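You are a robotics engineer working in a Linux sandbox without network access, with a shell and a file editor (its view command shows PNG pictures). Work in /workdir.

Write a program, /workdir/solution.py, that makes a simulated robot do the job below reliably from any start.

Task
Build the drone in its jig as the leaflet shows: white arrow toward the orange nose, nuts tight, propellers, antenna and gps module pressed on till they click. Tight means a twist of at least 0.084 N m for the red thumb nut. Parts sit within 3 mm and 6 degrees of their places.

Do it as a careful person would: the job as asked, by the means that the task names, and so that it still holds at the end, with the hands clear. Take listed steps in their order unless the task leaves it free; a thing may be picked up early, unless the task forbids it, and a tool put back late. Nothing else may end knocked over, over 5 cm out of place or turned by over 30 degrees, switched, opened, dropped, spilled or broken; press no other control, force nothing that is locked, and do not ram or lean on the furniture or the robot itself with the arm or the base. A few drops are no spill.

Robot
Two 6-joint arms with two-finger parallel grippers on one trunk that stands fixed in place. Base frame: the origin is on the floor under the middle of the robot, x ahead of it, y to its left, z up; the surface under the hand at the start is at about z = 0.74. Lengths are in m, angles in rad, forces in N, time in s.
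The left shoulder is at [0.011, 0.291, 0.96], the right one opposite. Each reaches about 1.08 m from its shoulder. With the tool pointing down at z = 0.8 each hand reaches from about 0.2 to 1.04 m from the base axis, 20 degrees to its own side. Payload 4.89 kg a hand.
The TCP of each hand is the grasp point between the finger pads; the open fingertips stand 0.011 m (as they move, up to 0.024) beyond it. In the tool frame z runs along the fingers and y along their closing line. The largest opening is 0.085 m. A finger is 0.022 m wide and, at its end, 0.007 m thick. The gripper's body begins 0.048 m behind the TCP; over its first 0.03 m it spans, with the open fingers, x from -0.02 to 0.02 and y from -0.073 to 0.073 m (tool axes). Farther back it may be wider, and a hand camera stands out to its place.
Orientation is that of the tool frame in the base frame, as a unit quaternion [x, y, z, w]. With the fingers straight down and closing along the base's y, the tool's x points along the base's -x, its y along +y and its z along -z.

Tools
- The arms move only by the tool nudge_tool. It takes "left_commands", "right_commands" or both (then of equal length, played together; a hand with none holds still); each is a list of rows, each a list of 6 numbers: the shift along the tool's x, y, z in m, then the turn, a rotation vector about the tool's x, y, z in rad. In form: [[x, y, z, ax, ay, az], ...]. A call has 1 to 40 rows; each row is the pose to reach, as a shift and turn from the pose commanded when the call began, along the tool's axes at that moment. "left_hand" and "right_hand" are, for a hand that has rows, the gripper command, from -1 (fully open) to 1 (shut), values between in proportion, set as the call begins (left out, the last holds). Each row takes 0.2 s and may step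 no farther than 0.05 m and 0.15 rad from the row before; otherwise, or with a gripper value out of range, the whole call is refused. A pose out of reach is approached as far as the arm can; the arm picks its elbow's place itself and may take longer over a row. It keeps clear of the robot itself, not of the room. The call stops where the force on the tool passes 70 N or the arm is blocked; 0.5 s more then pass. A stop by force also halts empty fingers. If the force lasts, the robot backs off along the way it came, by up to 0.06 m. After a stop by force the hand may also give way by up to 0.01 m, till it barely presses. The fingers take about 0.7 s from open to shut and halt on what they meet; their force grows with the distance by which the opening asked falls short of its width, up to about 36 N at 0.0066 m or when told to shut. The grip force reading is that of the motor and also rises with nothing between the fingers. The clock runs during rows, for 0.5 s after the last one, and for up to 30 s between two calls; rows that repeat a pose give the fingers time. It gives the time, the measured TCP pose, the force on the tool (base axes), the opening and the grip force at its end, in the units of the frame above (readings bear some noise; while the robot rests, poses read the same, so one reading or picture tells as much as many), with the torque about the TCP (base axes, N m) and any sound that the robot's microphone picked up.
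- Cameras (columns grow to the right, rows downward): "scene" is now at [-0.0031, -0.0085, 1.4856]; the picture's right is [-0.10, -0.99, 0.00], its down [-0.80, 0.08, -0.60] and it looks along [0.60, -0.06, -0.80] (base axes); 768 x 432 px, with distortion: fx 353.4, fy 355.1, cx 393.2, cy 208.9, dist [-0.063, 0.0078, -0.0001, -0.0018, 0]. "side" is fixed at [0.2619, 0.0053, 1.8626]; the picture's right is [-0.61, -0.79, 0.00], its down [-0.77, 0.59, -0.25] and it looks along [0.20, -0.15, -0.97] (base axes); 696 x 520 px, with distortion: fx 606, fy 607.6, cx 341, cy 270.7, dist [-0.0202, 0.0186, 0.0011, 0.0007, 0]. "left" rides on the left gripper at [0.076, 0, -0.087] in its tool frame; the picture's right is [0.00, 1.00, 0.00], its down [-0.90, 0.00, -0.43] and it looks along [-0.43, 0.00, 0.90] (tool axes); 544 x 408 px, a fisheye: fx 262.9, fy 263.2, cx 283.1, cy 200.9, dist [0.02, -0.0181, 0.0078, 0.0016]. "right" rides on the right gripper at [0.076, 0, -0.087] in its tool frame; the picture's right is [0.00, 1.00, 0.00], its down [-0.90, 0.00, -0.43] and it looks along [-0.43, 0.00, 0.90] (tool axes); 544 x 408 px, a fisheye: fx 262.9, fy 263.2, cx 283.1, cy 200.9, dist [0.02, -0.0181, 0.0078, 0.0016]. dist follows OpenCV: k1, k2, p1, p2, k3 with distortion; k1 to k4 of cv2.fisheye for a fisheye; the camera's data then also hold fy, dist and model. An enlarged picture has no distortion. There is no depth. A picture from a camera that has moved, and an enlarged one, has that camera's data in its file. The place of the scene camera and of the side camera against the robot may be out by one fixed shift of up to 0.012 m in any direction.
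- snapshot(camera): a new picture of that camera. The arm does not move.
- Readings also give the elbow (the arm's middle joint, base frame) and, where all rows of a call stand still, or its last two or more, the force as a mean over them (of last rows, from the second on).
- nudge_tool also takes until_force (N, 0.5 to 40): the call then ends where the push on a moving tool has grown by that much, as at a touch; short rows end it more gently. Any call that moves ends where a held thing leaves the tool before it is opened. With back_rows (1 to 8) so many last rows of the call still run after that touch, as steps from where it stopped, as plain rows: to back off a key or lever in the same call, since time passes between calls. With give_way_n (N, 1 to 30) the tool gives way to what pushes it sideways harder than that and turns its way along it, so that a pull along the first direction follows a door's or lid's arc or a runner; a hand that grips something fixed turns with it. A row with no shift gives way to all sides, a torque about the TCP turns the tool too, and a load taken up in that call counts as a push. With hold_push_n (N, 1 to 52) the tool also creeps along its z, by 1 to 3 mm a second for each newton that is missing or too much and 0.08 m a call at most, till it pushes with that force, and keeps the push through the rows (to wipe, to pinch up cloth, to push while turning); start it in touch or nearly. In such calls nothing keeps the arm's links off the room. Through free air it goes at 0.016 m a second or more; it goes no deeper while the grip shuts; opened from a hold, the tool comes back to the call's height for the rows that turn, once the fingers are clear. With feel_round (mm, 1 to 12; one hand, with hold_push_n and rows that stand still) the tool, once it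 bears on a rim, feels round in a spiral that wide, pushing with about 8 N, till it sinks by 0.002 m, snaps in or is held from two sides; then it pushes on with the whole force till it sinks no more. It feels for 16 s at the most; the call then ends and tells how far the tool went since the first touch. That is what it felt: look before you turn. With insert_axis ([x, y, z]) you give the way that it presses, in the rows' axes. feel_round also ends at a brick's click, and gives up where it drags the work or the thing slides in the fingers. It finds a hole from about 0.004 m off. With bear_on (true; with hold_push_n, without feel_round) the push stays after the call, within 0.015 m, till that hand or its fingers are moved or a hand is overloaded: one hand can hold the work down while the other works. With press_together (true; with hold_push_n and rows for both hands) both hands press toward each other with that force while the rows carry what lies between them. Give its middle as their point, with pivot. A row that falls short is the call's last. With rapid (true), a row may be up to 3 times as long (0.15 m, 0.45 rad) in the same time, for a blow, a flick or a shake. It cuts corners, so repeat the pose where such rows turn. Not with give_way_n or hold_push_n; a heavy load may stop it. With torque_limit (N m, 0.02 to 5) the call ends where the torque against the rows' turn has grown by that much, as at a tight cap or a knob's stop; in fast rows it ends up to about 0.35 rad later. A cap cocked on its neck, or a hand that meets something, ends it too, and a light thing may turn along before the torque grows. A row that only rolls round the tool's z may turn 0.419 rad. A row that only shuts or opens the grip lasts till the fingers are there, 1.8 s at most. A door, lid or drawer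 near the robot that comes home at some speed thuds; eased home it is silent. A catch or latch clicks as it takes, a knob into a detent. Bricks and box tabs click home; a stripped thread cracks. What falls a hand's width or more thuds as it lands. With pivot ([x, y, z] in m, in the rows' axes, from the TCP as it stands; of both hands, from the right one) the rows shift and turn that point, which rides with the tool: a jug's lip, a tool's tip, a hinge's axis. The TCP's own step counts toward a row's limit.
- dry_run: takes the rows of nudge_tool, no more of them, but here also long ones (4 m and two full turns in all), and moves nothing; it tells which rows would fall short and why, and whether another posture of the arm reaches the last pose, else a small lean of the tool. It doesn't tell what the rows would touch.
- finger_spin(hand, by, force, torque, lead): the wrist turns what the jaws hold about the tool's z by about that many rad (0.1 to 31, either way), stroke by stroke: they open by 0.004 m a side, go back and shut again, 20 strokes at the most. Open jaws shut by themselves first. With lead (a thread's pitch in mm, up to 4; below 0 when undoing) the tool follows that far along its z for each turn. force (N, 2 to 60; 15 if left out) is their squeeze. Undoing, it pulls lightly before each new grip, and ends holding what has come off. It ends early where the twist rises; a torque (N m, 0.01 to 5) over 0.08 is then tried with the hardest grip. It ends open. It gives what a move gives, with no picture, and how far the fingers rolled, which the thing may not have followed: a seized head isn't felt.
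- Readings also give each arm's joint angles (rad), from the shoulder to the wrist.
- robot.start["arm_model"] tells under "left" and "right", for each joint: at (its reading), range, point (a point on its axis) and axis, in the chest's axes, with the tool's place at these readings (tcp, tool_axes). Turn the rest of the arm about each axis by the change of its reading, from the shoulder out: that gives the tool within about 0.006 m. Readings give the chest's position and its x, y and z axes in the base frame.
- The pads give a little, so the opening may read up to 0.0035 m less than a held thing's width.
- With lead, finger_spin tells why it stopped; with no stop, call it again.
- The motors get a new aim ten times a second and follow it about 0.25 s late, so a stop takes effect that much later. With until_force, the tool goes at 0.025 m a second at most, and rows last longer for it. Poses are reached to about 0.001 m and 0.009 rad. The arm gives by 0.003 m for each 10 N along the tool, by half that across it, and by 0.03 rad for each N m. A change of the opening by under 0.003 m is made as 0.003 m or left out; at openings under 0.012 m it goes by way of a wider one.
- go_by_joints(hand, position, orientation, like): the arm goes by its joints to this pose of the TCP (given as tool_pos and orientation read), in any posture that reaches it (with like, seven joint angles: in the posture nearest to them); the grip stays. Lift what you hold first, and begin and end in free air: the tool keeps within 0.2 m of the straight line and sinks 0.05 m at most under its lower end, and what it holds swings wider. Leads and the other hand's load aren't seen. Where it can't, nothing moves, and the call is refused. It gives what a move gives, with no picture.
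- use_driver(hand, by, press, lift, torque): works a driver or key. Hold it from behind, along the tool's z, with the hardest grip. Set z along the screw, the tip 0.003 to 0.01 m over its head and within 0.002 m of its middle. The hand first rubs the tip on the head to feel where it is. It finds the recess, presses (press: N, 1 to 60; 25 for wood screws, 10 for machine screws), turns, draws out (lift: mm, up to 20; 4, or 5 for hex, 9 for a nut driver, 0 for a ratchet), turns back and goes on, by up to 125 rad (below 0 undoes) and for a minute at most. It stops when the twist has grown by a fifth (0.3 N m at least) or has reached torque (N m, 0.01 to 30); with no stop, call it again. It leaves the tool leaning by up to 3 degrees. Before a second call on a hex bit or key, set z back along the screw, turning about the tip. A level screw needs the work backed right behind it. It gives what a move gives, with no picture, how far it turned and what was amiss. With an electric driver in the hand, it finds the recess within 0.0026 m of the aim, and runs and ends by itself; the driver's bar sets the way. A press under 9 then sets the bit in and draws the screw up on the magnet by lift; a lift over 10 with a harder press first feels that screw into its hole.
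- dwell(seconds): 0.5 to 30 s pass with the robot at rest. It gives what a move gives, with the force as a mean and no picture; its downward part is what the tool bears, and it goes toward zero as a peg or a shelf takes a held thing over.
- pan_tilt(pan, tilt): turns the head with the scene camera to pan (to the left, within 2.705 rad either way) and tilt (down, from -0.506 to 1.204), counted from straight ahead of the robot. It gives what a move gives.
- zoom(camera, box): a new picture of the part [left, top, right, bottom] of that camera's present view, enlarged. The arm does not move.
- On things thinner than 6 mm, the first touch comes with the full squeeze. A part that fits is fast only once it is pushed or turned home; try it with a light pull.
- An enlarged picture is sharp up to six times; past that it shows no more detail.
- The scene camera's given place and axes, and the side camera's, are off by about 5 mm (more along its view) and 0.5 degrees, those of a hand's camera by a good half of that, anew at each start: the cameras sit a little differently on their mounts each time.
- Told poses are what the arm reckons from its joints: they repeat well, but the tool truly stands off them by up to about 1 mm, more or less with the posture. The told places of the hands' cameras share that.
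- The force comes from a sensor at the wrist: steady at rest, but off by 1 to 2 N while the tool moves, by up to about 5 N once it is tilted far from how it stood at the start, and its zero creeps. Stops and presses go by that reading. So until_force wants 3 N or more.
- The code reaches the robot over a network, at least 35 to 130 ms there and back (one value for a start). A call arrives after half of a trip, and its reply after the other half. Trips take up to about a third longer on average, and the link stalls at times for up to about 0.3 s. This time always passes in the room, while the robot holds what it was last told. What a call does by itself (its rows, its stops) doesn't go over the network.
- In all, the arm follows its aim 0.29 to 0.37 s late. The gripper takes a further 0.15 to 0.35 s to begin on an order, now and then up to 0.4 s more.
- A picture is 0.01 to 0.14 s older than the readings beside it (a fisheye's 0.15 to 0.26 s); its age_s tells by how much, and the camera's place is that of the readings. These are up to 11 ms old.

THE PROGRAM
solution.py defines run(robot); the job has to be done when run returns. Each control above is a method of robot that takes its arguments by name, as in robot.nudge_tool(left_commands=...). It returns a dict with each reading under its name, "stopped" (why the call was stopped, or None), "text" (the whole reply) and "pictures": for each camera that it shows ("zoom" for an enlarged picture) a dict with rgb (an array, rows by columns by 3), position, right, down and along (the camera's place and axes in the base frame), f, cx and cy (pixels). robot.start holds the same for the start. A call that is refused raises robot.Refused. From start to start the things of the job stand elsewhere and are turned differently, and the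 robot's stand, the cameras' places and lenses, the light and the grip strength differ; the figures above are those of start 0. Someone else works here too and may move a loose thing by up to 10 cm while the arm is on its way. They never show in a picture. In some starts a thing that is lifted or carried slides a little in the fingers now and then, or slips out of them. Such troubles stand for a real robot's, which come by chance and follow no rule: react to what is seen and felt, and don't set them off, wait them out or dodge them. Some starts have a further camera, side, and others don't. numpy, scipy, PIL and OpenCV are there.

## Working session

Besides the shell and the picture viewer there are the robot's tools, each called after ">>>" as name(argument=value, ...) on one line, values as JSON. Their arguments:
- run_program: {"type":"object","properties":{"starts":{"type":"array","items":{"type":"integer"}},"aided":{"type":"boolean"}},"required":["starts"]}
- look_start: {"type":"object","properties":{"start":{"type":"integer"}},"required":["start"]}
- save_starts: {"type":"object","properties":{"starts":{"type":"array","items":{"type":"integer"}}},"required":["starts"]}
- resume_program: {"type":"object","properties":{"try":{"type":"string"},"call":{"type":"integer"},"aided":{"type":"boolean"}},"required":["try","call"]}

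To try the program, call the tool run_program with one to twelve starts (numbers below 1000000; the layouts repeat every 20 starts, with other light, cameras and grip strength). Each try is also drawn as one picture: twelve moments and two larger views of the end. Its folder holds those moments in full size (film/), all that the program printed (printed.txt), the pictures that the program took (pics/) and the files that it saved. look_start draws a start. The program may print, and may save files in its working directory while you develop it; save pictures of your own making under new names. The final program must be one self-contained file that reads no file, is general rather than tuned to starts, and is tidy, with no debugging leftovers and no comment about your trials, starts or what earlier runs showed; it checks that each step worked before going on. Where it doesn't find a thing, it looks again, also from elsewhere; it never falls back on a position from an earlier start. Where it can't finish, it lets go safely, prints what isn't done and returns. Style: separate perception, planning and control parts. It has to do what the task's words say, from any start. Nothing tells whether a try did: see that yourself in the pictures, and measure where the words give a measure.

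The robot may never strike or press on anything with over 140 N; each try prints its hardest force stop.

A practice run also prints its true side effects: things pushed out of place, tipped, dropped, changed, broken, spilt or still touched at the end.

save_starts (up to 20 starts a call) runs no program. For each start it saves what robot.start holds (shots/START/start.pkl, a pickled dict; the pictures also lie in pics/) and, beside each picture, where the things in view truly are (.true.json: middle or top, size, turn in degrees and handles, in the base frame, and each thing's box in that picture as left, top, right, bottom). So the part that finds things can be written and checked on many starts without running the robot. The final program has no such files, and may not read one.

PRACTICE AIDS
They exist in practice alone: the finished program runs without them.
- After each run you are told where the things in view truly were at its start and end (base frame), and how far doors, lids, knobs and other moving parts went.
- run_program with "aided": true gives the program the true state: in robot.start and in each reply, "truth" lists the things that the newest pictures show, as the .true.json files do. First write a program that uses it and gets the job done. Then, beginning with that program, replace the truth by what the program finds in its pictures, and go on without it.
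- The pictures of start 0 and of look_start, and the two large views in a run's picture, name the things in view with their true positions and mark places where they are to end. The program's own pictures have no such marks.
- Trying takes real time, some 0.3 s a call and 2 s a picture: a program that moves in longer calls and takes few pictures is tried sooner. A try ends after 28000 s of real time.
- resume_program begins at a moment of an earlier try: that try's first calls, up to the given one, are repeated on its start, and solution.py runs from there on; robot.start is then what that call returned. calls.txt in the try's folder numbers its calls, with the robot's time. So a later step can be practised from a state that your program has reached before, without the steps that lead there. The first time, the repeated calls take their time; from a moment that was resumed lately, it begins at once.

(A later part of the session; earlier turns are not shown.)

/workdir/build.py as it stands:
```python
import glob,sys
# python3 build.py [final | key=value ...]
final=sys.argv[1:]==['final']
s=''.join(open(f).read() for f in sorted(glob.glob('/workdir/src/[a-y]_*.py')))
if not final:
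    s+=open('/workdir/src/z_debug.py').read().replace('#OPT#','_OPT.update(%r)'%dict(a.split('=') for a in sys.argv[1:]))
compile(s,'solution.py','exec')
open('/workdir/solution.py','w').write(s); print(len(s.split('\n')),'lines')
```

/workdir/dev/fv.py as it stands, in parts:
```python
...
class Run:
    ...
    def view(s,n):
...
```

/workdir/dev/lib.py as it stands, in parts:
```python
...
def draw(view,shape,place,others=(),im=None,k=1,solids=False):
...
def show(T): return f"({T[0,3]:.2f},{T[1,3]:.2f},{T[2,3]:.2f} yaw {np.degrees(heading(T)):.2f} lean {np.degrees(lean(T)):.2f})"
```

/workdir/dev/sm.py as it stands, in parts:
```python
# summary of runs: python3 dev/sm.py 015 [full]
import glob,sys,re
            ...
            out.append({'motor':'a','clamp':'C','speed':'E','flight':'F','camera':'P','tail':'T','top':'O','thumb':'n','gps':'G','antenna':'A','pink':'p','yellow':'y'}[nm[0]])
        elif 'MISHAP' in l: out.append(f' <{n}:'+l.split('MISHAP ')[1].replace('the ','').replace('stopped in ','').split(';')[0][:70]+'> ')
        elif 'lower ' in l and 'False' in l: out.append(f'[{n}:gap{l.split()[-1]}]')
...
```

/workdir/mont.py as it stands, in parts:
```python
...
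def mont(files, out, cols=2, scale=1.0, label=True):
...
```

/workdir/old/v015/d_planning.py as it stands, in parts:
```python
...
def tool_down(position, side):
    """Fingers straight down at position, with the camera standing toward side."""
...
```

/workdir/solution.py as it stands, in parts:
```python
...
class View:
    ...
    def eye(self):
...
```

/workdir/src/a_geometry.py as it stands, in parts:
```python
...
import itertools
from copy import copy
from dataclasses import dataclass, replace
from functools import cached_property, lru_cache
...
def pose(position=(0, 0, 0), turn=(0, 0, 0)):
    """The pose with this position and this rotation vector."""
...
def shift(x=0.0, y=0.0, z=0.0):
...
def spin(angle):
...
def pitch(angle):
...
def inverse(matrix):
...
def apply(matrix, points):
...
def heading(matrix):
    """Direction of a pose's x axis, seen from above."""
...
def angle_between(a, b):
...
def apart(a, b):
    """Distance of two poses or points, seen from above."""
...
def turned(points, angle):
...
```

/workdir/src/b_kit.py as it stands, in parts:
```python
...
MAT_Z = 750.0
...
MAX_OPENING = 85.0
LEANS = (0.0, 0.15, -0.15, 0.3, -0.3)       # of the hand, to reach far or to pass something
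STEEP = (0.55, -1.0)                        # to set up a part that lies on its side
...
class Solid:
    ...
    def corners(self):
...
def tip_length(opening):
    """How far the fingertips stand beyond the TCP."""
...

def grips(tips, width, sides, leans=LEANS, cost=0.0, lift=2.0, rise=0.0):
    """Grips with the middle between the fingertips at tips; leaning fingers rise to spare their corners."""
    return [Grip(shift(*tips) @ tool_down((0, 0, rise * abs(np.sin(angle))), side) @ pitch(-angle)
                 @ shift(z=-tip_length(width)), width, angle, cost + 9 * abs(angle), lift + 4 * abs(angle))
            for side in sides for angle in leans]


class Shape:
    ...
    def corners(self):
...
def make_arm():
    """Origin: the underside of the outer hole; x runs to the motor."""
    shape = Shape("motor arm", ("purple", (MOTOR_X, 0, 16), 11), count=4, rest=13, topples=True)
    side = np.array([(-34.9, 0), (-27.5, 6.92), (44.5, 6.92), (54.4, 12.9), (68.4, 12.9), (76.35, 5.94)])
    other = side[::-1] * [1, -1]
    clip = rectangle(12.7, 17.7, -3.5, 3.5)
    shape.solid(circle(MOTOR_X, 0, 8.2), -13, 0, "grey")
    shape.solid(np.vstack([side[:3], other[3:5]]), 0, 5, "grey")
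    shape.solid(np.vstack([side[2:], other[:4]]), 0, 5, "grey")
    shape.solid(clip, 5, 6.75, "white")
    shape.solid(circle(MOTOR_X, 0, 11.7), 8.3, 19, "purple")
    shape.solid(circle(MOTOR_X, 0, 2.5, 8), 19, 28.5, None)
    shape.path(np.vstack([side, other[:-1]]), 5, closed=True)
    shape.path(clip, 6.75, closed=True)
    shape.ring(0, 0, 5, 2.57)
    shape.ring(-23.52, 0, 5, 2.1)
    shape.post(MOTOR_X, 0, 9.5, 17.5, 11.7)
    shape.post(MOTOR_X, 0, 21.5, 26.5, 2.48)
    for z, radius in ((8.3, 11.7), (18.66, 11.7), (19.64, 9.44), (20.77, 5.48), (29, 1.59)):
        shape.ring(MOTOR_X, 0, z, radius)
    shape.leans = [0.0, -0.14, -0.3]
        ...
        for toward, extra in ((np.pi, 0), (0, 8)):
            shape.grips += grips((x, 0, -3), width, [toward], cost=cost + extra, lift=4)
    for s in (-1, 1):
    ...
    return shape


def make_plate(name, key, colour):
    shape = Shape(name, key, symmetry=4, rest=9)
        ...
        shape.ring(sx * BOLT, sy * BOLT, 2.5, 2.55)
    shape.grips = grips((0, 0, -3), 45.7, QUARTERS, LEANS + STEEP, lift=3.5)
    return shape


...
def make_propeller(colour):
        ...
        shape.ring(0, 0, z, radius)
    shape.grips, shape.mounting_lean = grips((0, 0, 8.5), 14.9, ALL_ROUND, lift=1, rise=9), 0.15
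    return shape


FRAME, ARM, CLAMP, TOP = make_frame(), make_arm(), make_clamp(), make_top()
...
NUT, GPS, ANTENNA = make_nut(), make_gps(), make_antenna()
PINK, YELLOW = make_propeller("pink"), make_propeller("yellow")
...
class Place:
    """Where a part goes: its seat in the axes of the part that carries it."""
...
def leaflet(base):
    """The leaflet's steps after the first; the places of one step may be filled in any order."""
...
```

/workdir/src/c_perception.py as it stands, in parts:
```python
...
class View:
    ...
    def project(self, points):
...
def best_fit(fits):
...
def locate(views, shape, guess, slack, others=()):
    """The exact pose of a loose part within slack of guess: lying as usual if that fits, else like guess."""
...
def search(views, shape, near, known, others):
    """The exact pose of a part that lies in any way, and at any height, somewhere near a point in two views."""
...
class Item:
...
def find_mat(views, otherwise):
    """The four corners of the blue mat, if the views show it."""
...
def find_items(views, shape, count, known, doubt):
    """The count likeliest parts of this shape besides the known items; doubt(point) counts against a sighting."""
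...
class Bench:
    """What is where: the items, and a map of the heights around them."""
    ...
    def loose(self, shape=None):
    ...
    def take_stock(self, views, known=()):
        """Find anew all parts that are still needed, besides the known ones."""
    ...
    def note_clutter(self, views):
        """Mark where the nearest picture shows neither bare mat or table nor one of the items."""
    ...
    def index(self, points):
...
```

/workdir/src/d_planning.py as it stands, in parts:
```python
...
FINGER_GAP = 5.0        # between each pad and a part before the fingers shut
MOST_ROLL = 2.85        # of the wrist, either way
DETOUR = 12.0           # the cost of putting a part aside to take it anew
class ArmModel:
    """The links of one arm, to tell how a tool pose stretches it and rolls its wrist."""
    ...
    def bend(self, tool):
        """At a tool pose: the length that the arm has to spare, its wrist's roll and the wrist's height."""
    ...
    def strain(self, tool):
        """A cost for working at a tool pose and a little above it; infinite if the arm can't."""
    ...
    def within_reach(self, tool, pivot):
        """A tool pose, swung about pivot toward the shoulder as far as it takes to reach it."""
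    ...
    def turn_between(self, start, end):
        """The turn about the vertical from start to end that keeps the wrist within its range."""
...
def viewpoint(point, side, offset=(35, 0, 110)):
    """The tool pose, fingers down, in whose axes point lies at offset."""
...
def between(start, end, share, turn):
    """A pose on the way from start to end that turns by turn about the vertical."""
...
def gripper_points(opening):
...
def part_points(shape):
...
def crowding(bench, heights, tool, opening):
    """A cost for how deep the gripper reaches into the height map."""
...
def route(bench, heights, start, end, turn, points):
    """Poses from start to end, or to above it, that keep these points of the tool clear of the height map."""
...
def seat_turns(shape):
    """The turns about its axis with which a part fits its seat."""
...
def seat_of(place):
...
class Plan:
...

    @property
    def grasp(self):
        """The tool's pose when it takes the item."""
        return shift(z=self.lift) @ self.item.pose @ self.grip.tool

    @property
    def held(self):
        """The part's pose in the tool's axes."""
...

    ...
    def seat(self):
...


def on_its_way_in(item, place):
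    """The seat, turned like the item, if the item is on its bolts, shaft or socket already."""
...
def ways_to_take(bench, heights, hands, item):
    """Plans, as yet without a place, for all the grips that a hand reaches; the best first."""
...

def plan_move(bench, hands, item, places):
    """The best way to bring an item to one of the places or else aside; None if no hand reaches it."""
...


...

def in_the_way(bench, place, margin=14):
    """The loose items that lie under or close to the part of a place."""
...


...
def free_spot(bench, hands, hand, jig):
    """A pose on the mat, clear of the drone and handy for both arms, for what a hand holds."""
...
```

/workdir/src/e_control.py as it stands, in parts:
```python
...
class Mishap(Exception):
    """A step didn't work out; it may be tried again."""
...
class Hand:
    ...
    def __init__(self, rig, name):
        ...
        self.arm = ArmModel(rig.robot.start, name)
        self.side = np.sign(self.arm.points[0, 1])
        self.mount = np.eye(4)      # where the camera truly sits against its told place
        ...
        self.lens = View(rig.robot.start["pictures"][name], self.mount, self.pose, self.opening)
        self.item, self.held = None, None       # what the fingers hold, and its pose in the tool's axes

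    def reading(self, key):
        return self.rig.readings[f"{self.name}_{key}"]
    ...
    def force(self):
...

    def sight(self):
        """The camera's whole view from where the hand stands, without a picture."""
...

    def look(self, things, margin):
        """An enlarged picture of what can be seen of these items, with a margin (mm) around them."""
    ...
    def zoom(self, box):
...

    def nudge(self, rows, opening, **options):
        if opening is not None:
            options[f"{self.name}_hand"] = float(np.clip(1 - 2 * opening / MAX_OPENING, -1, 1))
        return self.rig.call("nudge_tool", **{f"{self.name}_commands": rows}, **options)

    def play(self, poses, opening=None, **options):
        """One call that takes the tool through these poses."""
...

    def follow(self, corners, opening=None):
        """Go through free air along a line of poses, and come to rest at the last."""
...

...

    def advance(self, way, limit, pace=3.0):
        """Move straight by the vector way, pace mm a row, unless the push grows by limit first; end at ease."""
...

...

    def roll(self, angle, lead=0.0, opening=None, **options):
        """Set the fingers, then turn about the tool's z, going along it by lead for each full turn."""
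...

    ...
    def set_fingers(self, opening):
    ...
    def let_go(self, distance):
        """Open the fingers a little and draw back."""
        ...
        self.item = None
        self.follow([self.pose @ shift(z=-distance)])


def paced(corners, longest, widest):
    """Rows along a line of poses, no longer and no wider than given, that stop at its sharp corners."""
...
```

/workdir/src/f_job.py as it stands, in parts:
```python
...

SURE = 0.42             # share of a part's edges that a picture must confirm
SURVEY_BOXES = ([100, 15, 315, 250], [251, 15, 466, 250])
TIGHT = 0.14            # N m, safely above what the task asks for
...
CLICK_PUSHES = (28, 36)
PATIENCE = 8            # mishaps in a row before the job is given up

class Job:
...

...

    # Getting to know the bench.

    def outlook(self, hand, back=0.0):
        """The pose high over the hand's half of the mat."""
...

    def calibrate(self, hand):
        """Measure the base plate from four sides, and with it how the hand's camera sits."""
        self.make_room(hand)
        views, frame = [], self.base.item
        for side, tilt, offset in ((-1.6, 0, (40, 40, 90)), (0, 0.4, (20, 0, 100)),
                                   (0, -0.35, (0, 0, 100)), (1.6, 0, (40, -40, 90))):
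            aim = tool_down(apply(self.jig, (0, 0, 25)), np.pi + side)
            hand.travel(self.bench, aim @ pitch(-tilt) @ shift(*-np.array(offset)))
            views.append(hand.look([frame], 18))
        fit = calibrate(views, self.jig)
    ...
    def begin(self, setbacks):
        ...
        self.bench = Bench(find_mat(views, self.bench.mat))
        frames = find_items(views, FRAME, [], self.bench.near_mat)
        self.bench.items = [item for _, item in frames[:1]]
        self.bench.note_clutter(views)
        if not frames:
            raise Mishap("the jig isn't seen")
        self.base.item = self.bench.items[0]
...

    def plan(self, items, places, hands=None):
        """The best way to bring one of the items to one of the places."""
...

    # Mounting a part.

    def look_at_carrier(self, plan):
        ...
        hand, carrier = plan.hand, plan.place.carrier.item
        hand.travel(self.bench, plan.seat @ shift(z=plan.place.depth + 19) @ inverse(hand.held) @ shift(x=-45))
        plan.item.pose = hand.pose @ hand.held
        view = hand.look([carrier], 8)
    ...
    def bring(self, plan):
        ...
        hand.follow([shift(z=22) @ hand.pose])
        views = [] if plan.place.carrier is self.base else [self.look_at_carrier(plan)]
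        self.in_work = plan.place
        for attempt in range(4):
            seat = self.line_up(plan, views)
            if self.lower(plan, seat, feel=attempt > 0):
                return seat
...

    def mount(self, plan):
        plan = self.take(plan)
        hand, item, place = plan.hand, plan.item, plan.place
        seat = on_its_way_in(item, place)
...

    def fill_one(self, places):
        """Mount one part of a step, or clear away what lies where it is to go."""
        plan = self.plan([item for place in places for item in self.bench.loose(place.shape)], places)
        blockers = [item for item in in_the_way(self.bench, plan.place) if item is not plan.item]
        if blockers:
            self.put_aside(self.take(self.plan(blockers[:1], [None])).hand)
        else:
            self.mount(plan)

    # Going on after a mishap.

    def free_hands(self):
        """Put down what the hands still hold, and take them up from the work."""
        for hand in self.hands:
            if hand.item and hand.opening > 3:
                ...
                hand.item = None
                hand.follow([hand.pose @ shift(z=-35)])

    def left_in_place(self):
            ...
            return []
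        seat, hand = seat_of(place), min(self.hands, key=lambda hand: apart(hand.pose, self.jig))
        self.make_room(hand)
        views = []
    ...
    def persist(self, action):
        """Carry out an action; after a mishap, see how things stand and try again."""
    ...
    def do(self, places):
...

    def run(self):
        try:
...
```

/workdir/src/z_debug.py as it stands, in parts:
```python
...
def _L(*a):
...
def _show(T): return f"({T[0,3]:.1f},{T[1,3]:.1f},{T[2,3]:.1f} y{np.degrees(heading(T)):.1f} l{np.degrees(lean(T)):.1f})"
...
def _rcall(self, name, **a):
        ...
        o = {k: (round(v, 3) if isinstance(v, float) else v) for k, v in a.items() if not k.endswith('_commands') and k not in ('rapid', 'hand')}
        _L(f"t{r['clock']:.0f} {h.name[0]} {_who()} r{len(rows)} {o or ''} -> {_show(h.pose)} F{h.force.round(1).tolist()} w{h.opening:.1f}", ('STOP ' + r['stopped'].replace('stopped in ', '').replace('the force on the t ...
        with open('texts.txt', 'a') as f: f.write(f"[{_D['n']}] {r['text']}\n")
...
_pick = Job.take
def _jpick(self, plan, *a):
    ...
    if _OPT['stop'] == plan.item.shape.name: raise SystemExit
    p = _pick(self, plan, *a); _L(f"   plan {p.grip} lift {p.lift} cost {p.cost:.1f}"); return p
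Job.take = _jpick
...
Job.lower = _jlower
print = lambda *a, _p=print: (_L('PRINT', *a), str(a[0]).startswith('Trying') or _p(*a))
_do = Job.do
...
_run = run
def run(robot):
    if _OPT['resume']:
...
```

```bash
cd /workdir; python3 - <<'E'
p='src/d_planning.py'; s=open(p).read()
def rep(a,b):
    global s
    assert s.count(a)==1,a
    s=s.replace(a,b)
old=s[s.index('def plan_move('):s.index('def in_the_way(')]
rep(old,'''def plan_move(bench, hands, item, place):
    """The best way to bring an item to a place, or else aside; None if no hand reaches it."""
    heights = bench.heights([item])
    takes = ways_to_take(bench, heights, hands, item)
    if not takes:
        return None
    best = replace(takes[0], cost=takes[0].cost + DETOUR + 100 * (item.moves + (item.shape is ANTENNA)))
    for take in takes if place else []:
        if take.cost < best.cost and abs(take.grip.lean) <= item.shape.mounting_lean:
            tool = inverse(take.held)
            for turn in seat_turns(item.shape):
                put = seat_of(place) @ turn @ tool
                cost = take.cost + take.hand.arm.strain(put)
                for opening in (take.grip.width, take.grip.width + 8):
                    cost += crowding(bench, heights, put, opening) / 2 if cost < best.cost else 0
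                if cost < best.cost:
                    best = replace(take, cost=cost, place=place, turn=turn)
    return best


def choose(bench, hands, items, places):
    """The best plan for any of the items: for one that is half in already, else for the farthest free place."""
    plans = []
    for item in items:
        begun = [place for place in places if on_its_way_in(item, place) is not None]
        crowds = {place: len(set(in_the_way(bench, place)) - {item}) for place in begun or places}
        place = min(crowds, key=lambda place: (crowds[place], -seat_of(place)[0, 3]), default=None)
        if plan := plan_move(bench, hands, item, place):
            plans.append(replace(plan, cost=plan.cost + 20 * crowds.get(place, 0) - 1000 * len(begun)))
    return min(plans, key=lambda plan: plan.cost, default=None)


''')
open(p,'w').write(s)

p='src/e_control.py'; s=open(p).read()
rep("self.side = np.sign(self.arm.points[0, 1])","self.side = np.sign(self.arm.shoulder[1])")
old=s[s.index('    @property\n    def force(self):'):s.index('    def sight(self):')]
rep(old,'')
old=s[s.index('    def follow('):s.index('    def advance(')]
rep(old,'''    def follow(self, corners, opening=None, within=6.0):
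        """Go through free air along a line of poses, gently with a load, and come to rest at the last."""
        poses = paced([self.pose, *corners], *((25, 0.2) if self.item else (70, 0.3)))
        poses += poses[-1:] * 2
        while poses:
            count = next((k for k, row in enumerate(poses[:40]) if angle_between(self.pose, row) > 2.7), 40)
            reply = self.play(poses[:count], opening, rapid=True)
            if reply["stopped"]:
                raise Mishap(f"the {self.name} hand was stopped: {reply['stopped']}")
            poses = poses[count:]
        if np.linalg.norm((self.pose - corners[-1])[:3, 3]) > within:
            raise Mishap(f"the {self.name} hand fell short")

    def way_over(self, bench, target, opening):
        points = gripper_points(round(max(self.opening, opening or 0)))
        if self.item:
            points = np.vstack([points, apply(self.held, part_points(self.item.shape))])
        turn = self.arm.turn_between(self.pose, target)
        return route(bench, bench.heights([self.item]), self.pose, target, turn, points)

    def travel(self, bench, target, opening=None):
        """Go to a pose, over whatever stands between."""
        self.follow([*self.way_over(bench, target, opening), target], opening)

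    def hover(self, bench, target, sight, opening=None):
        """Go as near to a pose as reach and room allow, still facing the point sight."""
        self.follow(self.way_over(bench, self.arm.within_reach(target, sight), opening), opening, within=np.inf)

''')
old=s[s.index('    @property\n    def roll_room('):s.index('    def roll(self')]
rep(old,'''    @property
    def roll_room(self):
        """How far the wrist may still roll about the tool's z, forward and back."""
        return np.array([MOST_ROLL, -MOST_ROLL]) - self.arm.bend(self.pose)[1]

''')
rep('''        self.follow([self.pose @ shift(z=-distance)])
''','''        self.follow([self.pose @ shift(z=-distance)], within=np.inf)
''')
open(p,'w').write(s)

p='src/f_job.py'; s=open(p).read()
old=s[s.index('    def outlook('):s.index('    def calibrate(')]
rep(old,'''    def look_out(self, hand, back, outward=0.0, opening=None):
        """Take a hand high over its half of the mat."""
        x, y = self.bench.mat.mean(axis=0)
        below = np.array([x - back, y + hand.side * (250 + outward), MAT_Z])
        hand.hover(self.bench, tool_down(below + (0, 0, 340 - outward / 3), np.pi) @ pitch(-0.12), below, opening)

    def park(self, hand):
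        if not hand.parked:
            self.look_out(hand, 80, outward=130)
            hand.parked = True

    def make_room(self, hand):
        for other in self.hands:
            if other is not hand:
                self.park(other)

    def survey(self, back):
        """Pictures of the whole mat, two by each hand."""
        views = {}
        for hand in sorted(self.hands, key=lambda hand: hand.pose[2, 3]):
            self.make_room(hand)
            self.look_out(hand, back, opening=MAX_OPENING)
            views[hand] = [hand.zoom(box) for box in SURVEY_BOXES]
        return views

    def look_at(self, hand, item, side, margin, offset=(35, 0, 110), opening=None):
        """A picture of an item from above."""
        middle = apply(item.pose, item.shape.middle)
        hand.hover(self.bench, viewpoint(middle, side, offset), middle, opening)
        return hand.look([item], margin)

''')
rep('''        views, frame = [], self.base.item
''','''        views, frame, middle = [], self.base.item, apply(self.jig, (0, 0, 25))
''')
rep('''            aim = tool_down(apply(self.jig, (0, 0, 25)), np.pi + side)
            hand.travel(self.bench, aim @ pitch(-tilt) @ shift(*-np.array(offset)))
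''','''            hand.hover(self.bench, tool_down(middle, np.pi + side) @ pitch(-tilt) @ shift(*-np.array(offset)), middle)
''')
rep('''        frames = find_items(views, FRAME, [], self.bench.near_mat)
        self.bench.items = [item for _, item in frames[:1]]
        self.bench.note_clutter(views)
        if not frames:
''','''        self.bench.items = find_items(views, FRAME, 1, [], self.bench.doubt)
        self.bench.note_clutter(views)
        if not self.bench.items:
''')
old=s[s.index('    def plan(self'):s.index('    # Mounting a part.')]
rep(old,'''    def plan(self, shape, items, places):
        """The best way to bring one of the items to one of the places, or aside."""
        plan = choose(self.bench, self.hands, items, places)
        if not plan:
            self.bench.misses += items
            raise Mishap(f"no {shape.name} is {'within reach' if items else 'seen'}")
        return plan

    def inspect(self, hand, item, side):
        """Look closely at a loose item, if need be from two places, and note how it lies and what is around it."""
        self.make_room(hand)
        covers = self.bench.covers(item, item.pose)
        views = [self.look_at(hand, item, side, 45)]
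        fit = locate(views, item.shape, item.pose, 10, covers)
        if fit.support < CLEAR:
            views.append(self.look_at(hand, item, side, 45, offset=(0, -45 * hand.side, 110)))
            known = [other for other in self.bench.items if other is not item]
            fit = best_fit([locate(views, item.shape, fit.pose, 10, covers),
                            search(views, item.shape, item.key, known, covers)])
        if fit.support < SURE:
            self.bench.misses.append(item)
            raise Mishap(f"the {item.shape.name} isn't where it was seen")
        item.pose = fit.pose
        self.bench.note_clutter(views)
        return views

    def take(self, plan):
        """Grip the item where it lies; returns the plan as it stands after a close look."""
        item, shape, looking = plan.item, plan.item.shape, plan.hand
        views = self.inspect(looking, item, looking.facing(plan.grasp))
        plan = self.plan(shape, [item], [plan.place] if plan.place else [])
        hand, width = plan.hand, plan.grip.width
        self.make_room(hand)
        over = min(tip_length(width) - apply(plan.held, shape.corners)[:, 2].min() + 14, 55)
        hand.travel(self.bench, plan.grasp @ shift(z=-over), width + 2 * FINGER_GAP)
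        fit = locate([*views, hand.look([item], 10)], shape, item.pose, 8, self.bench.covers(item, item.pose))
        if fit.support < SURE:
            raise Mishap(f"the {shape.name} has moved")
        item.pose = fit.pose
        self.bench.failed_grips.append(plan.grasp @ shift(z=tip_length(width)))
        hand.follow([plan.grasp @ shift(z=10 - over)])
        hand.advance((plan.grasp - hand.pose)[:3, 3], 6, pace=5)
        if (inverse(plan.grasp) @ hand.pose)[2, 3] < -max(2.5, plan.grip.lift - plan.lift + 1):
            raise Mishap(f"the fingers met something on their way to the {shape.name}")
        hand.set_fingers(0)
        if abs(hand.opening - width + 0.5) > 3:
            hand.set_fingers(width + 2 * FINGER_GAP)
            raise Mishap(f"the fingers missed the {shape.name}")
        self.bench.failed_grips.pop()
        hand.item, hand.held = item, plan.held
        hand.held[[0, 2], 3] = (inverse(hand.pose) @ item.pose)[[0, 2], 3]
        return plan

    def put_aside(self, hand):
        """Set what the hand holds down, upright, on a free spot of the mat."""
        item = hand.item
        item.pose = hand.pose @ hand.held
        spot = free_spot(self.bench, self.hands, hand, self.jig)
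        hand.follow([shift(z=22) @ hand.pose], within=np.inf)
        hand.travel(self.bench, shift(z=16) @ spot @ inverse(hand.held))
        hand.advance(np.array([0, 0, -24.0]), 3, pace=1.5)
        item.pose, item.moves = spot, item.moves + 1
        hand.let_go(30)

''')
rep('''        hand.travel(self.bench, plan.seat @ shift(z=plan.place.depth + 19) @ inverse(hand.held) @ shift(x=-45))
''','''        above = plan.seat @ shift(z=plan.place.depth + 19) @ inverse(hand.held)
        hand.hover(self.bench, shift(*turned((-45, 0), heading(above))) @ above, plan.seat[:3, 3])
''')
rep('''    def mount(self, plan):
        plan = self.take(plan)
''','''    def mount(self, plan):
        """Bring the held part to its place, fasten it and check that it sits."""
''')
old=s[s.index('    def fill_one('):s.index('    # Going on after')]
rep(old,'''    def fill_one(self, places):
        """Mount one part of a step; if need be, first put it aside, or what lies where it is to go."""
        shapes = dict.fromkeys(place.shape for place in places)
        for _ in range(PATIENCE):
            shape = next((shape for shape in shapes if self.bench.loose(shape)), places[0].shape)
            plan = self.plan(shape, self.bench.loose(shape), [place for place in places if place.shape is shape])
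            blockers = [item for item in in_the_way(self.bench, plan.place) if item is not plan.item] if plan.place else []
            plan = self.take(self.plan(blockers[0].shape, blockers[:1], []) if blockers else plan)
            if plan.place:
                return self.mount(plan)
            self.put_aside(plan.hand)
        raise Mishap(f"there is no way to mount the {shape.name}")

''')
rep('''                hand.follow([hand.pose @ shift(z=-35)])
''','''                hand.follow([hand.pose @ shift(z=-35)], within=np.inf)
''')
rep('''        views = []
        for offset in ((35, 0, 110), (0, 0, 85)):
            hand.travel(self.bench, viewpoint(apply(seat, place.shape.middle), np.pi, offset), MAX_OPENING)
            views.append(hand.look([Item(place.shape, seat)], 20))
''','''        views = [self.look_at(hand, Item(place.shape, seat), np.pi, 20, offset, MAX_OPENING)
                 for offset in ((35, 0, 110), (0, 0, 85))]
''')
old=s[s.index('    def run(self):'):s.index('def run(robot):')]
rep(old,'''    def withdraw(self):
        self.free_hands()
        for hand in sorted(self.hands, key=lambda hand: hand.pose[2, 3]):
            self.park(hand)

    def run(self):
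        try:
            self.persist(self.begin)
            for places in self.steps:
                self.do(places)
            print("The drone is built.")
        except Mishap as mishap:
            missing = Counter(place.shape.name for places in self.steps for place in places if place.item is None)
            print(f"Giving up: {mishap}. Not mounted: {', '.join(f'{n} {name}' for name, n in missing.items())}.")
        for _ in range(3):
            try:
                return self.withdraw()
            except Mishap as mishap:
                print(f"The hands aren't clear yet: {mishap}.")


''')
rep('''SURE = 0.42             # share of a part's edges that a picture must confirm
''','''SURE, CLEAR = 0.45, 0.6         # share of a part's edges that pictures must confirm, and that one alone must
''')
rep("PATIENCE = 8 ","PATIENCE = 10")
open(p,'w').write(s)

p='src/e_control.py'; s=open(p).read()
rep('''        self.item, self.held = None, None       # what the fingers hold, and its pose in the tool's axes
''','''        self.item, self.held = None, None       # what the fingers hold, and its pose in the tool's axes
        self.parked = False
''')
rep('''    def nudge(self, rows, opening, **options):
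''','''    def nudge(self, rows, opening, **options):
        self.parked = False
''')
rep('''    def sight(self):''','''    def facing(self, tool):
        """The direction of the camera's side at a tool pose, if the wrist can keep it with the fingers down."""
        roll = self.arm.bend(tool_down(tool[:3, 3], heading(tool)))[1]
        return heading(tool) + roll - np.clip(roll, -2.6, 2.6)

    def sight(self):''')
open(p,'w').write(s)
p='src/a_geometry.py'; s=open(p).read()
rep('from copy import copy\n','from collections import Counter\nfrom copy import copy\n')
open(p,'w').write(s)
p='src/z_debug.py'; s=open(p).read()
rep("F{h.force.round(1).tolist()}","F{np.round(h.reading('ft_force'), 1).tolist()}")
rep('''p = _pick(self, plan, *a); _L(f"   plan {p.grip} lift {p.lift} cost {p.cost:.1f}"); return p''',
 '''p = _pick(self, plan, *a); t = p.grip.tool @ shift(z=tip_length(p.grip.width))
    _L(f"   plan {p.hand.name} {'mount' if p.place else 'ASIDE'} at {t[:3, 3].round(1).tolist()} side {np.degrees(heading(t)):.0f} lean {p.grip.lean} lift {p.lift:.1f} cost {p.cost:.1f} item {_show(p.item.pose)}"); return p''')
rep("str(a[0]).startswith('Trying') or _p(*a))","str(a[0]).startswith('Trying') or _p(str(a[0])[:70]))")
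open(p,'w').write(s)
E
cat > dev/dry.py <<'E'
# plans the whole job offline from the survey pictures of a run
from fv import *
import sys
class H: pass
for s in map(int,sys.argv[2:]):
    R=Run(f'{sys.argv[1]}_{s}'); st=pickle.load(open(R.d+'/start.pkl','rb'))
    vs=[R.view(n) for n in sorted(R.raw)[:4]]
    b=Bench(find_mat(vs,None)); b.items=find_items(vs,FRAME,1,[],b.doubt); fr=b.items[0]; fr.mounted=True; fr.pose=shift(*fr.pose[:2,3],MAT_Z)@spin(heading(fr.pose)); b.take_stock(vs)
    hands=[]
    for n in ('left','right'):
        h=H(); h.name=n; h.arm=ArmModel(st,n); h.pose=tool_down((600,250*np.sign(h.arm.shoulder[1]),1000),np.pi); hands.append(h)
    base=Place(FRAME,None,np.eye(4),0,item=fr); out=[]; t0=time.time()
    for places in leaflet(base):
        for _ in range(14):
            empty=[p for p in places if p.item is None]
            if not empty: break
            sh=empty[0].shape
            pl=choose(b,hands,b.loose(sh),[p for p in empty if p.shape is sh])
            if not pl: out.append('NONE:'+sh.name); empty[0].item=Item(sh,seat_of(empty[0]),True); continue
            bl=[i for i in in_the_way(b,pl.place) if i is not pl.item] if pl.place else []
            if bl: pl=choose(b,hands,bl[:1],[])
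            it=pl.item; tag=it.shape.name[:2]+pl.hand.name[0].upper()+(f"^{pl.grip.lean}" if pl.grip.lean else '')
            if it.shape is ARM: tag+=f"x{(pl.grip.tool@shift(z=tip_length(pl.grip.width)))[0,3]:.0f}"
            if pl.place: it.pose,it.mounted,pl.place.item=pl.seat,True,it; out.append(tag+f"({pl.cost:.0f})")
            else:
                h=pl.hand; h.item,h.held,h.opening=it,pl.held,pl.grip.width; it.pose=free_spot(b,hands,h,fr.pose); it.moves+=1
                out.append(tag+f"_{'b' if bl else ''}({it.pose[0,3]:.0f},{it.pose[1,3]:.0f})")
    print(s,fr.pose[:2,3].round(),f"{time.time()-t0:.0f}s",' '.join(out))
E
cd dev; python3 dry.py 015 1 2 4 7 8 9 11 19
```

```text
1 [795. -71.] 1s moRx31(3) moLx31(5) moLx31(4) moL^0.15x31(13) clR(3) spR(2) flR(1) caR^0.15(6) taR(3) toR(3) thR(1) thR(2) thR(1) thR(15) gpR(2) anR(2) piR^0.15(4) piL(4) yeR(3) yeL(1)
2 [694.  79.] 1s moLx31(1) moLx31(2) moLx31(3) thR_b(566,-24) thL_b(602,-36) moLx31(3) clR(4) spR(2) flR(1) caL(5) taR(2) toR(2) thR(1) thL(2) thR(2) thR(2) gpR(1) anR(1) piL(2) piR(1) yeL(2) yeR(2)
4 [789. -24.] 1s moRx31(4) moLx31(3) moLx31(4) thR_b(666,-96) thR_b(666,48) moLx31(4) clR^0.15(5) spR(2) flR(2) caR(5) taR(3) toR(3) thR(1) thR(2) thR(1) thL(2) gpR(2) anR(2) piL(4) piR(2) yeR(3) yeL(1)
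7 [795.  25.] 1s moRx31(4) moLx31(2) moLx31(2) moLx31(12) clR(4) spR(11) flR(3) caR^0.15(7) taR^0.15(4) toR(3) thR(2) thL(3) thR(2) thL(2) gpR(2) anR^0.15(3) piL(3) piR(1) yeR(4) yeL(1)
8 [793.  30.] 1s moRx31(4) moLx31(3) moLx31(4) thR_b(682,-68) moL^-0.3x61(14) clR(5) spR(3) flR(2) caR(5) taR^0.15(4) toR(3) thR(2) thL(2) thR(1) thR(2) gpR(2) anR^0.15(3) piL(3) piR(1) yeR^0.15(4) yeL(1)
9 [796.  35.] 1s moL^0.15x31(5) moLx31(3) moLx8(6) moLx8(8) clR(4) spR(3) flR(2) caR(4) taR^-0.15(8) toR(3) thR(2) thL(2) thR(1) thL(2) gpR(2) anR^0.15(4) piL^0.15(6) piR(2) yeR^0.15(4) yeL(1)
11 [744. -16.] 1s moRx31(3) moLx31(2) moRx31(5) thR_b(622,-132) thR_b(622,60) moL^0.3x31(9) clR(4) spR(1) flR(1) caR(6) taR(6) toR(2) thR(1) thR(1) thR(1) thL(1) gpL(3) anR(2) piR^0.15(4) NONE:pink propeller yeR(3) yeL(1)
19 [645. -27.] 1s moLx31(3) moLx31(4) moRx61(9) moL^0.15x8(9) clR^0.15(6) spR(1) flR(2) caR(2) taR(1) toR(1) thR(1) thR(1) thR(1) thR(2) gpR(1) anR(1) piL(1) piR(1) yeL(1) yeR(1)
```

```bash
cd /workdir/dev; python3 - <<'E'
from fv import *
ims=[]
for s in (11,9,3,5):
    R=Run(f'015_{s}'); vs=[R.view(n) for n in sorted(R.raw)[:4]]
    b=Bench(find_mat(vs,None)); b.items=find_items(vs,FRAME,1,[],b.doubt); b.items[0].mounted=True; b.take_stock(vs)
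    it=max((i for i in b.items if i.shape in (PINK,YELLOW)),key=lambda i:i.pose[0,3]); print(s,it.shape.name,show(it.pose),b.mat[:,0].max().round())
    v=min((v for v in vs if v.covers(v.project(it.key))[0]),key=lambda v:abs(v.project(it.key)[0,0]-v.size[0]/2))
    ims.append(cv2.resize(draw(v,it.shape,it.pose,solids=True)[300:],None,fx=1.2,fy=1.2))
mont(ims,'/tmp/a.png',2,label=False)
E
```

```text
11 yellow propeller (921.97,-433.95,750.00 yaw 102.14 lean 0.00) 910.0
9 pink propeller (987.71,316.87,750.00 yaw 5.73 lean 0.00) 966.0
3 yellow propeller (874.59,-473.17,750.37 yaw 68.11 lean 16.59) 862.0
5 pink propeller (826.57,413.67,750.00 yaw 107.86 lean 0.00) 818.0
```

View /tmp/a.png

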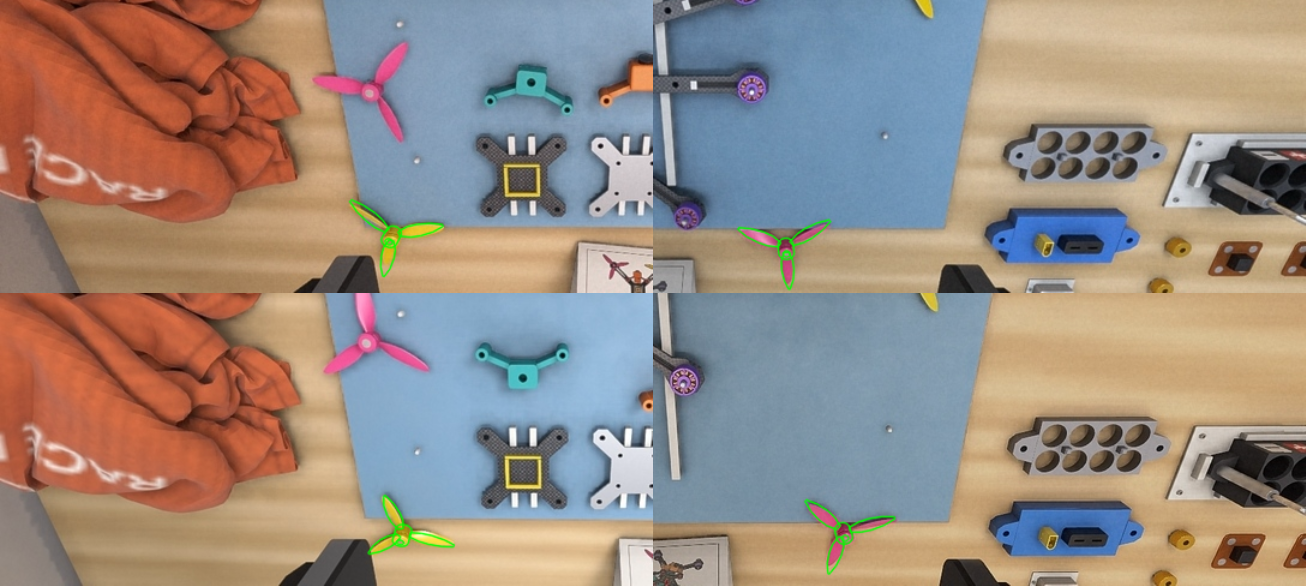

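```bash
cd /workdir; python3 - <<'E'
def edit(p,pairs):
    s=open(p).read()
    for a,b in pairs:
        assert s.count(a)==1,a
        s=s.replace(a,b)
    open(p,'w').write(s)
edit('src/b_kit.py',[("ALL_ROUND, lift=1, rise=9), 0.15","ALL_ROUND, lift=1, rise=8), 0.15"),
 ('def grips(tips, width, sides, leans=LEANS, cost','def grips(tips, width, sides, leans=LEANS + STEEP, cost'),
 ("[toward], cost=cost + extra, lift=4)","[toward], LEANS, cost + extra, lift=4)")])
s=open('src/b_kit.py').read().replace(", LEANS + STEEP, ",", "); open('src/b_kit.py','w').write(s)
edit('src/f_job.py',[('''        plan = choose(self.bench, self.hands, items, places)
        if not plan:
''','''        plan = choose(self.bench, self.hands, items, places)
        if items and not plan:
            self.inspect(self.nearest_hand(items[0].pose), items[0], np.pi)
            plan = choose(self.bench, self.hands, items, places)
        if not plan:
'''),
('''    # Getting to know the bench.
''','''    def nearest_hand(self, where):
        return min(self.hands, key=lambda hand: apart(hand.arm.shoulder, where))

    # Getting to know the bench.
'''),
('''        seat, hand = seat_of(place), min(self.hands, key=lambda hand: apart(hand.pose, self.jig))
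''','''        seat = seat_of(place)
        hand = self.nearest_hand(seat)
''')])
edit('dev/sm.py',[("        elif 'MISHAP' in l:","        elif '   plan ' in l and ' lean 0.0 ' not in l: out.append('^'+l.split(' lean ')[1].split()[0].replace('0.','.')+' ')\n        elif 'MISHAP' in l:")])
E
grep -n "grips(" src/b_kit.py | cut -c1-140; python3 build.py stop="speed controller"
```

```text
66:def grips(tips, width, sides, leans=LEANS + STEEP, cost=0.0, lift=2.0, rise=0.0):
188:            shape.grips += grips((x, 0, -3), width, [toward], LEANS, cost + extra, lift=4)
190:        shape.grips += grips((MOTOR_X, -1.5 * s, 12.5), 23.4, [s * np.pi / 2], STEEP[:1], lift=0)
191:        shape.grips += grips((MOTOR_X, 4 * s, 16.3), 23.4, [s * np.pi / 2], STEEP[1:], lift=0)
200:    shape.grips = grips((0, 0, -3), 45.7, QUARTERS, lift=3.5)
239:    shape.grips = grips((0, 0, 1.2), 2 * half, (0, np.pi), lift=1)
259:    shape.grips = grips((0, 0, 1.2), 2 * half, QUARTERS, lift=1)
274:            shape.grips += grips((25 + 10 * min(abs(angle), 0.5), 0, 8), width, [side], [angle], cost, lift=4, rise=4)
311:    shape.grips, shape.mounting_lean = grips((0, 0, 2.5), 13.2, ALL_ROUND, rise=3.5), 0.0
323:    shape.grips = grips((0, 0, 6.5), 25, QUARTERS, lift=1.5, rise=4)
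337:    shape.grips, shape.mounting_lean = grips((0, 0, 49), 15.8, ALL_ROUND, rise=4), 1.0
351:    shape.grips, shape.mounting_lean = grips((0, 0, 8.5), 14.9, ALL_ROUND, lift=1, rise=8), 0.15
1991 lines
```

>>> run_program(starts=[1,8,9,19])

```text
start 1: the program ran to its end; ended at 190 s after 125 calls; force stops 0; side effects: none; picture: runs/016_start1/film.png
truly, at the start (base frame, m): motor arm middle [0.716, 0.011, 0.766], turned -6.0 degrees; motor arm middle [0.745, 0.138, 0.771], turned 90.0 degrees; motor arm middle [0.799, 0.188, 0.766], turned -89.0 degrees; motor arm middle [0.915, 0.169, 0.766], turned 156.0 degrees; silver clamp plate middle [0.91, -0.25, 0.76], turned -90.0 degrees; blue speed controller middle [0.712, -0.208, 0.754], turned 145.0 degrees; green flight controller middle [0.733, -0.305, 0.754], turned -90.0 degrees; orange camera pod middle [0.818, -0.248, 0.762], turned -90.0 degrees; teal tail mount middle [0.815, -0.35, 0.762], turned -90.0 degrees; top plate middle [0.91, -0.352, 0.762], turned -90.0 degrees; red thumb nut middle [0.794, -0.131, 0.755], turned 156.0 degrees; red thumb nut middle [0.692, -0.362, 0.755], turned 140.0 degrees; red thumb nut middle [0.675, -0.33, 0.755], turned 79.0 degrees; red thumb nut middle [0.645, -0.28, 0.755], turned -64.0 degrees; white gps module middle [0.733, -0.368, 0.757], turned -90.0 degrees; push-in antenna middle [0.67, -0.442, 0.784], turned -90.0 degrees
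truly, at the end (base frame, m): motor arm middle [0.841, -0.023, 0.771], turned 45.0 degrees; motor arm middle [0.841, -0.116, 0.771], turned -45.0 degrees; motor arm middle [0.748, -0.023, 0.771], turned 135.0 degrees; motor arm middle [0.748, -0.116, 0.771], turned -135.0 degrees; silver clamp plate middle [0.795, -0.07, 0.769], turned -90.0 degrees; blue speed controller middle [0.712, -0.208, 0.754], turned 145.0 degrees; green flight controller middle [0.733, -0.305, 0.754], turned -90.0 degrees; orange camera pod middle [0.818, -0.248, 0.762], turned -90.0 degrees; teal tail mount middle [0.815, -0.35, 0.762], turned -90.0 degrees; top plate middle [0.91, -0.352, 0.762], turned -90.0 degrees; red thumb nut middle [0.794, -0.131, 0.755], turned 156.0 degrees; red thumb nut middle [0.692, -0.362, 0.755], turned 140.0 degrees; red thumb nut middle [0.675, -0.33, 0.755], turned 79.0 degrees; red thumb nut middle [0.645, -0.28, 0.755], turned -64.0 degrees; white gps module middle [0.733, -0.368, 0.757], turned -90.0 degrees; push-in antenna middle [0.67, -0.442, 0.784], turned -90.0 degrees

start 8: the program ran to its end; ended at 219 s after 145 calls; force stops 0; side effects: none; picture: runs/016_start8/film.png
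truly, at the start (base frame, m): motor arm middle [0.701, 0.242, 0.771], turned 111.0 degrees; motor arm middle [0.67, 0.087, 0.766], turned 62.0 degrees; motor arm middle [0.824, 0.149, 0.766], turned 116.0 degrees; motor arm middle [0.953, 0.17, 0.766], turned 93.0 degrees; silver clamp plate middle [0.91, -0.15, 0.76], turned -90.0 degrees; blue speed controller middle [0.751, -0.117, 0.754], turned -120.0 degrees; green flight controller middle [0.742, -0.185, 0.754], turned 171.0 degrees; orange camera pod middle [0.818, -0.148, 0.762], turned -90.0 degrees; teal tail mount middle [0.814, -0.25, 0.762], turned -90.0 degrees; top plate middle [0.91, -0.252, 0.762], turned -90.0 degrees; red thumb nut middle [0.665, -0.034, 0.755], turned 124.0 degrees; red thumb nut middle [0.689, -0.204, 0.755], turned -118.0 degrees; red thumb nut middle [0.733, -0.061, 0.755], turned 164.0 degrees; red thumb nut middle [0.658, -0.22, 0.755], turned -12.0 degrees; white gps module middle [0.754, -0.25, 0.757], turned 8.0 degrees; push-in antenna middle [0.67, -0.342, 0.784], turned -90.0 degrees
truly, at the end (base frame, m): motor arm middle [0.749, 0.077, 0.771], turned 135.0 degrees; motor arm middle [0.841, -0.016, 0.771], turned -45.0 degrees; motor arm middle [0.842, 0.077, 0.771], turned 45.0 degrees; motor arm middle [0.749, -0.017, 0.771], turned -135.0 degrees; silver clamp plate middle [0.795, 0.03, 0.769], turned 0.0 degrees; blue speed controller middle [0.751, -0.117, 0.754], turned -120.0 degrees; green flight controller middle [0.742, -0.185, 0.754], turned 171.0 degrees; orange camera pod middle [0.818, -0.148, 0.762], turned -90.0 degrees; teal tail mount middle [0.814, -0.25, 0.762], turned -90.0 degrees; top plate middle [0.91, -0.252, 0.762], turned -90.0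 degrees; red thumb nut middle [0.665, -0.034, 0.755], turned 124.0 degrees; red thumb nut middle [0.689, -0.204, 0.755], turned -118.0 degrees; red thumb nut middle [0.684, -0.069, 0.755], turned 171.0 degrees; red thumb nut middle [0.658, -0.22, 0.755], turned -12.0 degrees; white gps module middle [0.754, -0.25, 0.757], turned 8.0 degrees; push-in antenna middle [0.67, -0.342, 0.784], turned -90.0 degrees

start 9: the program ran to its end; ended at 185 s after 121 calls; force stops 0; side effects: none; picture: runs/016_start9/film.png
truly, at the start (base frame, m): motor arm middle [0.638, 0.211, 0.766], turned -86.0 degrees; motor arm middle [0.756, 0.235, 0.771], turned 106.0 degrees; motor arm middle [0.82, 0.238, 0.771], turned 90.0 degrees; motor arm middle [0.915, 0.189, 0.766], turned 54.0 degrees; silver clamp plate middle [0.91, -0.15, 0.76], turned -90.0 degrees; blue speed controller middle [0.722, -0.143, 0.754], turned -162.0 degrees; green flight controller middle [0.733, -0.205, 0.754], turned -90.0 degrees; orange camera pod middle [0.813, -0.131, 0.762], turned -1.0 degrees; teal tail mount middle [0.793, -0.209, 0.762], turned 91.0 degrees; top plate middle [0.91, -0.252, 0.762], turned -90.0 degrees; red thumb nut middle [0.684, 0.035, 0.755], turned -41.0 degrees; red thumb nut middle [0.641, -0.269, 0.755], turned 161.0 degrees; red thumb nut middle [0.797, 0.093, 0.755], turned 85.0 degrees; red thumb nut middle [0.692, -0.211, 0.755], turned 75.0 degrees; white gps module middle [0.715, -0.27, 0.757], turned -114.0 degrees; push-in antenna middle [0.67, -0.342, 0.784], turned -90.0 degrees
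truly, at the end (base frame, m): motor arm middle [0.749, 0.076, 0.771], turned 135.0 degrees; motor arm middle [0.842, 0.077, 0.771], turned 45.0 degrees; motor arm middle [0.842, -0.017, 0.771], turned -45.0 degrees; motor arm middle [0.748, -0.017, 0.771], turned -135.0 degrees; silver clamp plate middle [0.795, 0.03, 0.769], turned -91.0 degrees; blue speed controller middle [0.722, -0.143, 0.754], turned -162.0 degrees; green flight controller middle [0.733, -0.205, 0.754], turned -90.0 degrees; orange camera pod middle [0.813, -0.131, 0.762], turned -1.0 degrees; teal tail mount middle [0.793, -0.209, 0.762], turned 91.0 degrees; top plate middle [0.91, -0.252, 0.762], turned -90.0 degrees; red thumb nut middle [0.684, 0.035, 0.755], turned -41.0 degrees; red thumb nut middle [0.641, -0.269, 0.755], turned 161.0 degrees; red thumb nut middle [0.797, 0.093, 0.755], turned 85.0 degrees; red thumb nut middle [0.692, -0.211, 0.755], turned 75.0 degrees; white gps module middle [0.715, -0.27, 0.757], turned -114.0 degrees; push-in antenna middle [0.67, -0.342, 0.784], turned -90.0 degrees

start 19: the program ran to its end; ended at 205 s after 139 calls; force stops 0; side effects: none; picture: runs/016_start19/film.png
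truly, at the start (base frame, m): motor arm middle [0.545, 0.079, 0.766], turned -1.0 degrees; motor arm middle [0.529, 0.174, 0.771], turned -49.0 degrees; motor arm middle [0.671, 0.135, 0.766], turned 173.0 degrees; motor arm middle [0.79, 0.04, 0.766], turned 99.0 degrees; silver clamp plate middle [0.76, -0.2, 0.76], turned -90.0 degrees; blue speed controller middle [0.571, -0.148, 0.754], turned 0.0 degrees; green flight controller middle [0.844, -0.334, 0.744], turned -107.0 degrees; orange camera pod middle [0.662, -0.138, 0.762], turned 113.0 degrees; teal tail mount middle [0.664, -0.3, 0.762], turned -90.0 degrees; top plate middle [0.76, -0.302, 0.762], turned -90.0 degrees; red thumb nut middle [0.54, -0.271, 0.755], turned -80.0 degrees; red thumb nut middle [0.494, -0.218, 0.755], turned 117.0 degrees; red thumb nut middle [0.505, -0.134, 0.755], turned 170.0 degrees; red thumb nut middle [0.516, -0.178, 0.755], turned 131.0 degrees; white gps module middle [0.596, -0.261, 0.757], turned 118.0 degrees; push-in antenna middle [0.52, -0.392, 0.784], turned -90.0 degrees
truly, at the end (base frame, m): motor arm middle [0.691, 0.027, 0.771], turned 45.0 degrees; motor arm middle [0.599, 0.027, 0.771], turned 134.0 degrees; motor arm middle [0.671, 0.135, 0.766], turned 173.0 degrees; motor arm middle [0.691, -0.067, 0.771], turned -45.0 degrees; silver clamp plate middle [0.76, -0.2, 0.76], turned -90.0 degrees; blue speed controller middle [0.571, -0.148, 0.754], turned 0.0 degrees; green flight controller middle [0.844, -0.334, 0.744], turned -107.0 degrees; orange camera pod middle [0.662, -0.138, 0.762], turned 113.0 degrees; teal tail mount middle [0.664, -0.3, 0.762], turned -90.0 degrees; top plate middle [0.76, -0.302, 0.762], turned -90.0 degrees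; red thumb nut middle [0.54, -0.271, 0.755], turned -80.0 degrees; red thumb nut middle [0.494, -0.218, 0.755], turned 117.0 degrees; red thumb nut middle [0.505, -0.134, 0.755], turned 170.0 degrees; red thumb nut middle [0.516, -0.178, 0.755], turned 131.0 degrees; white gps module middle [0.596, -0.261, 0.757], turned 118.0 degrees; push-in antenna middle [0.52, -0.392, 0.784], turned -90.0 degrees
```

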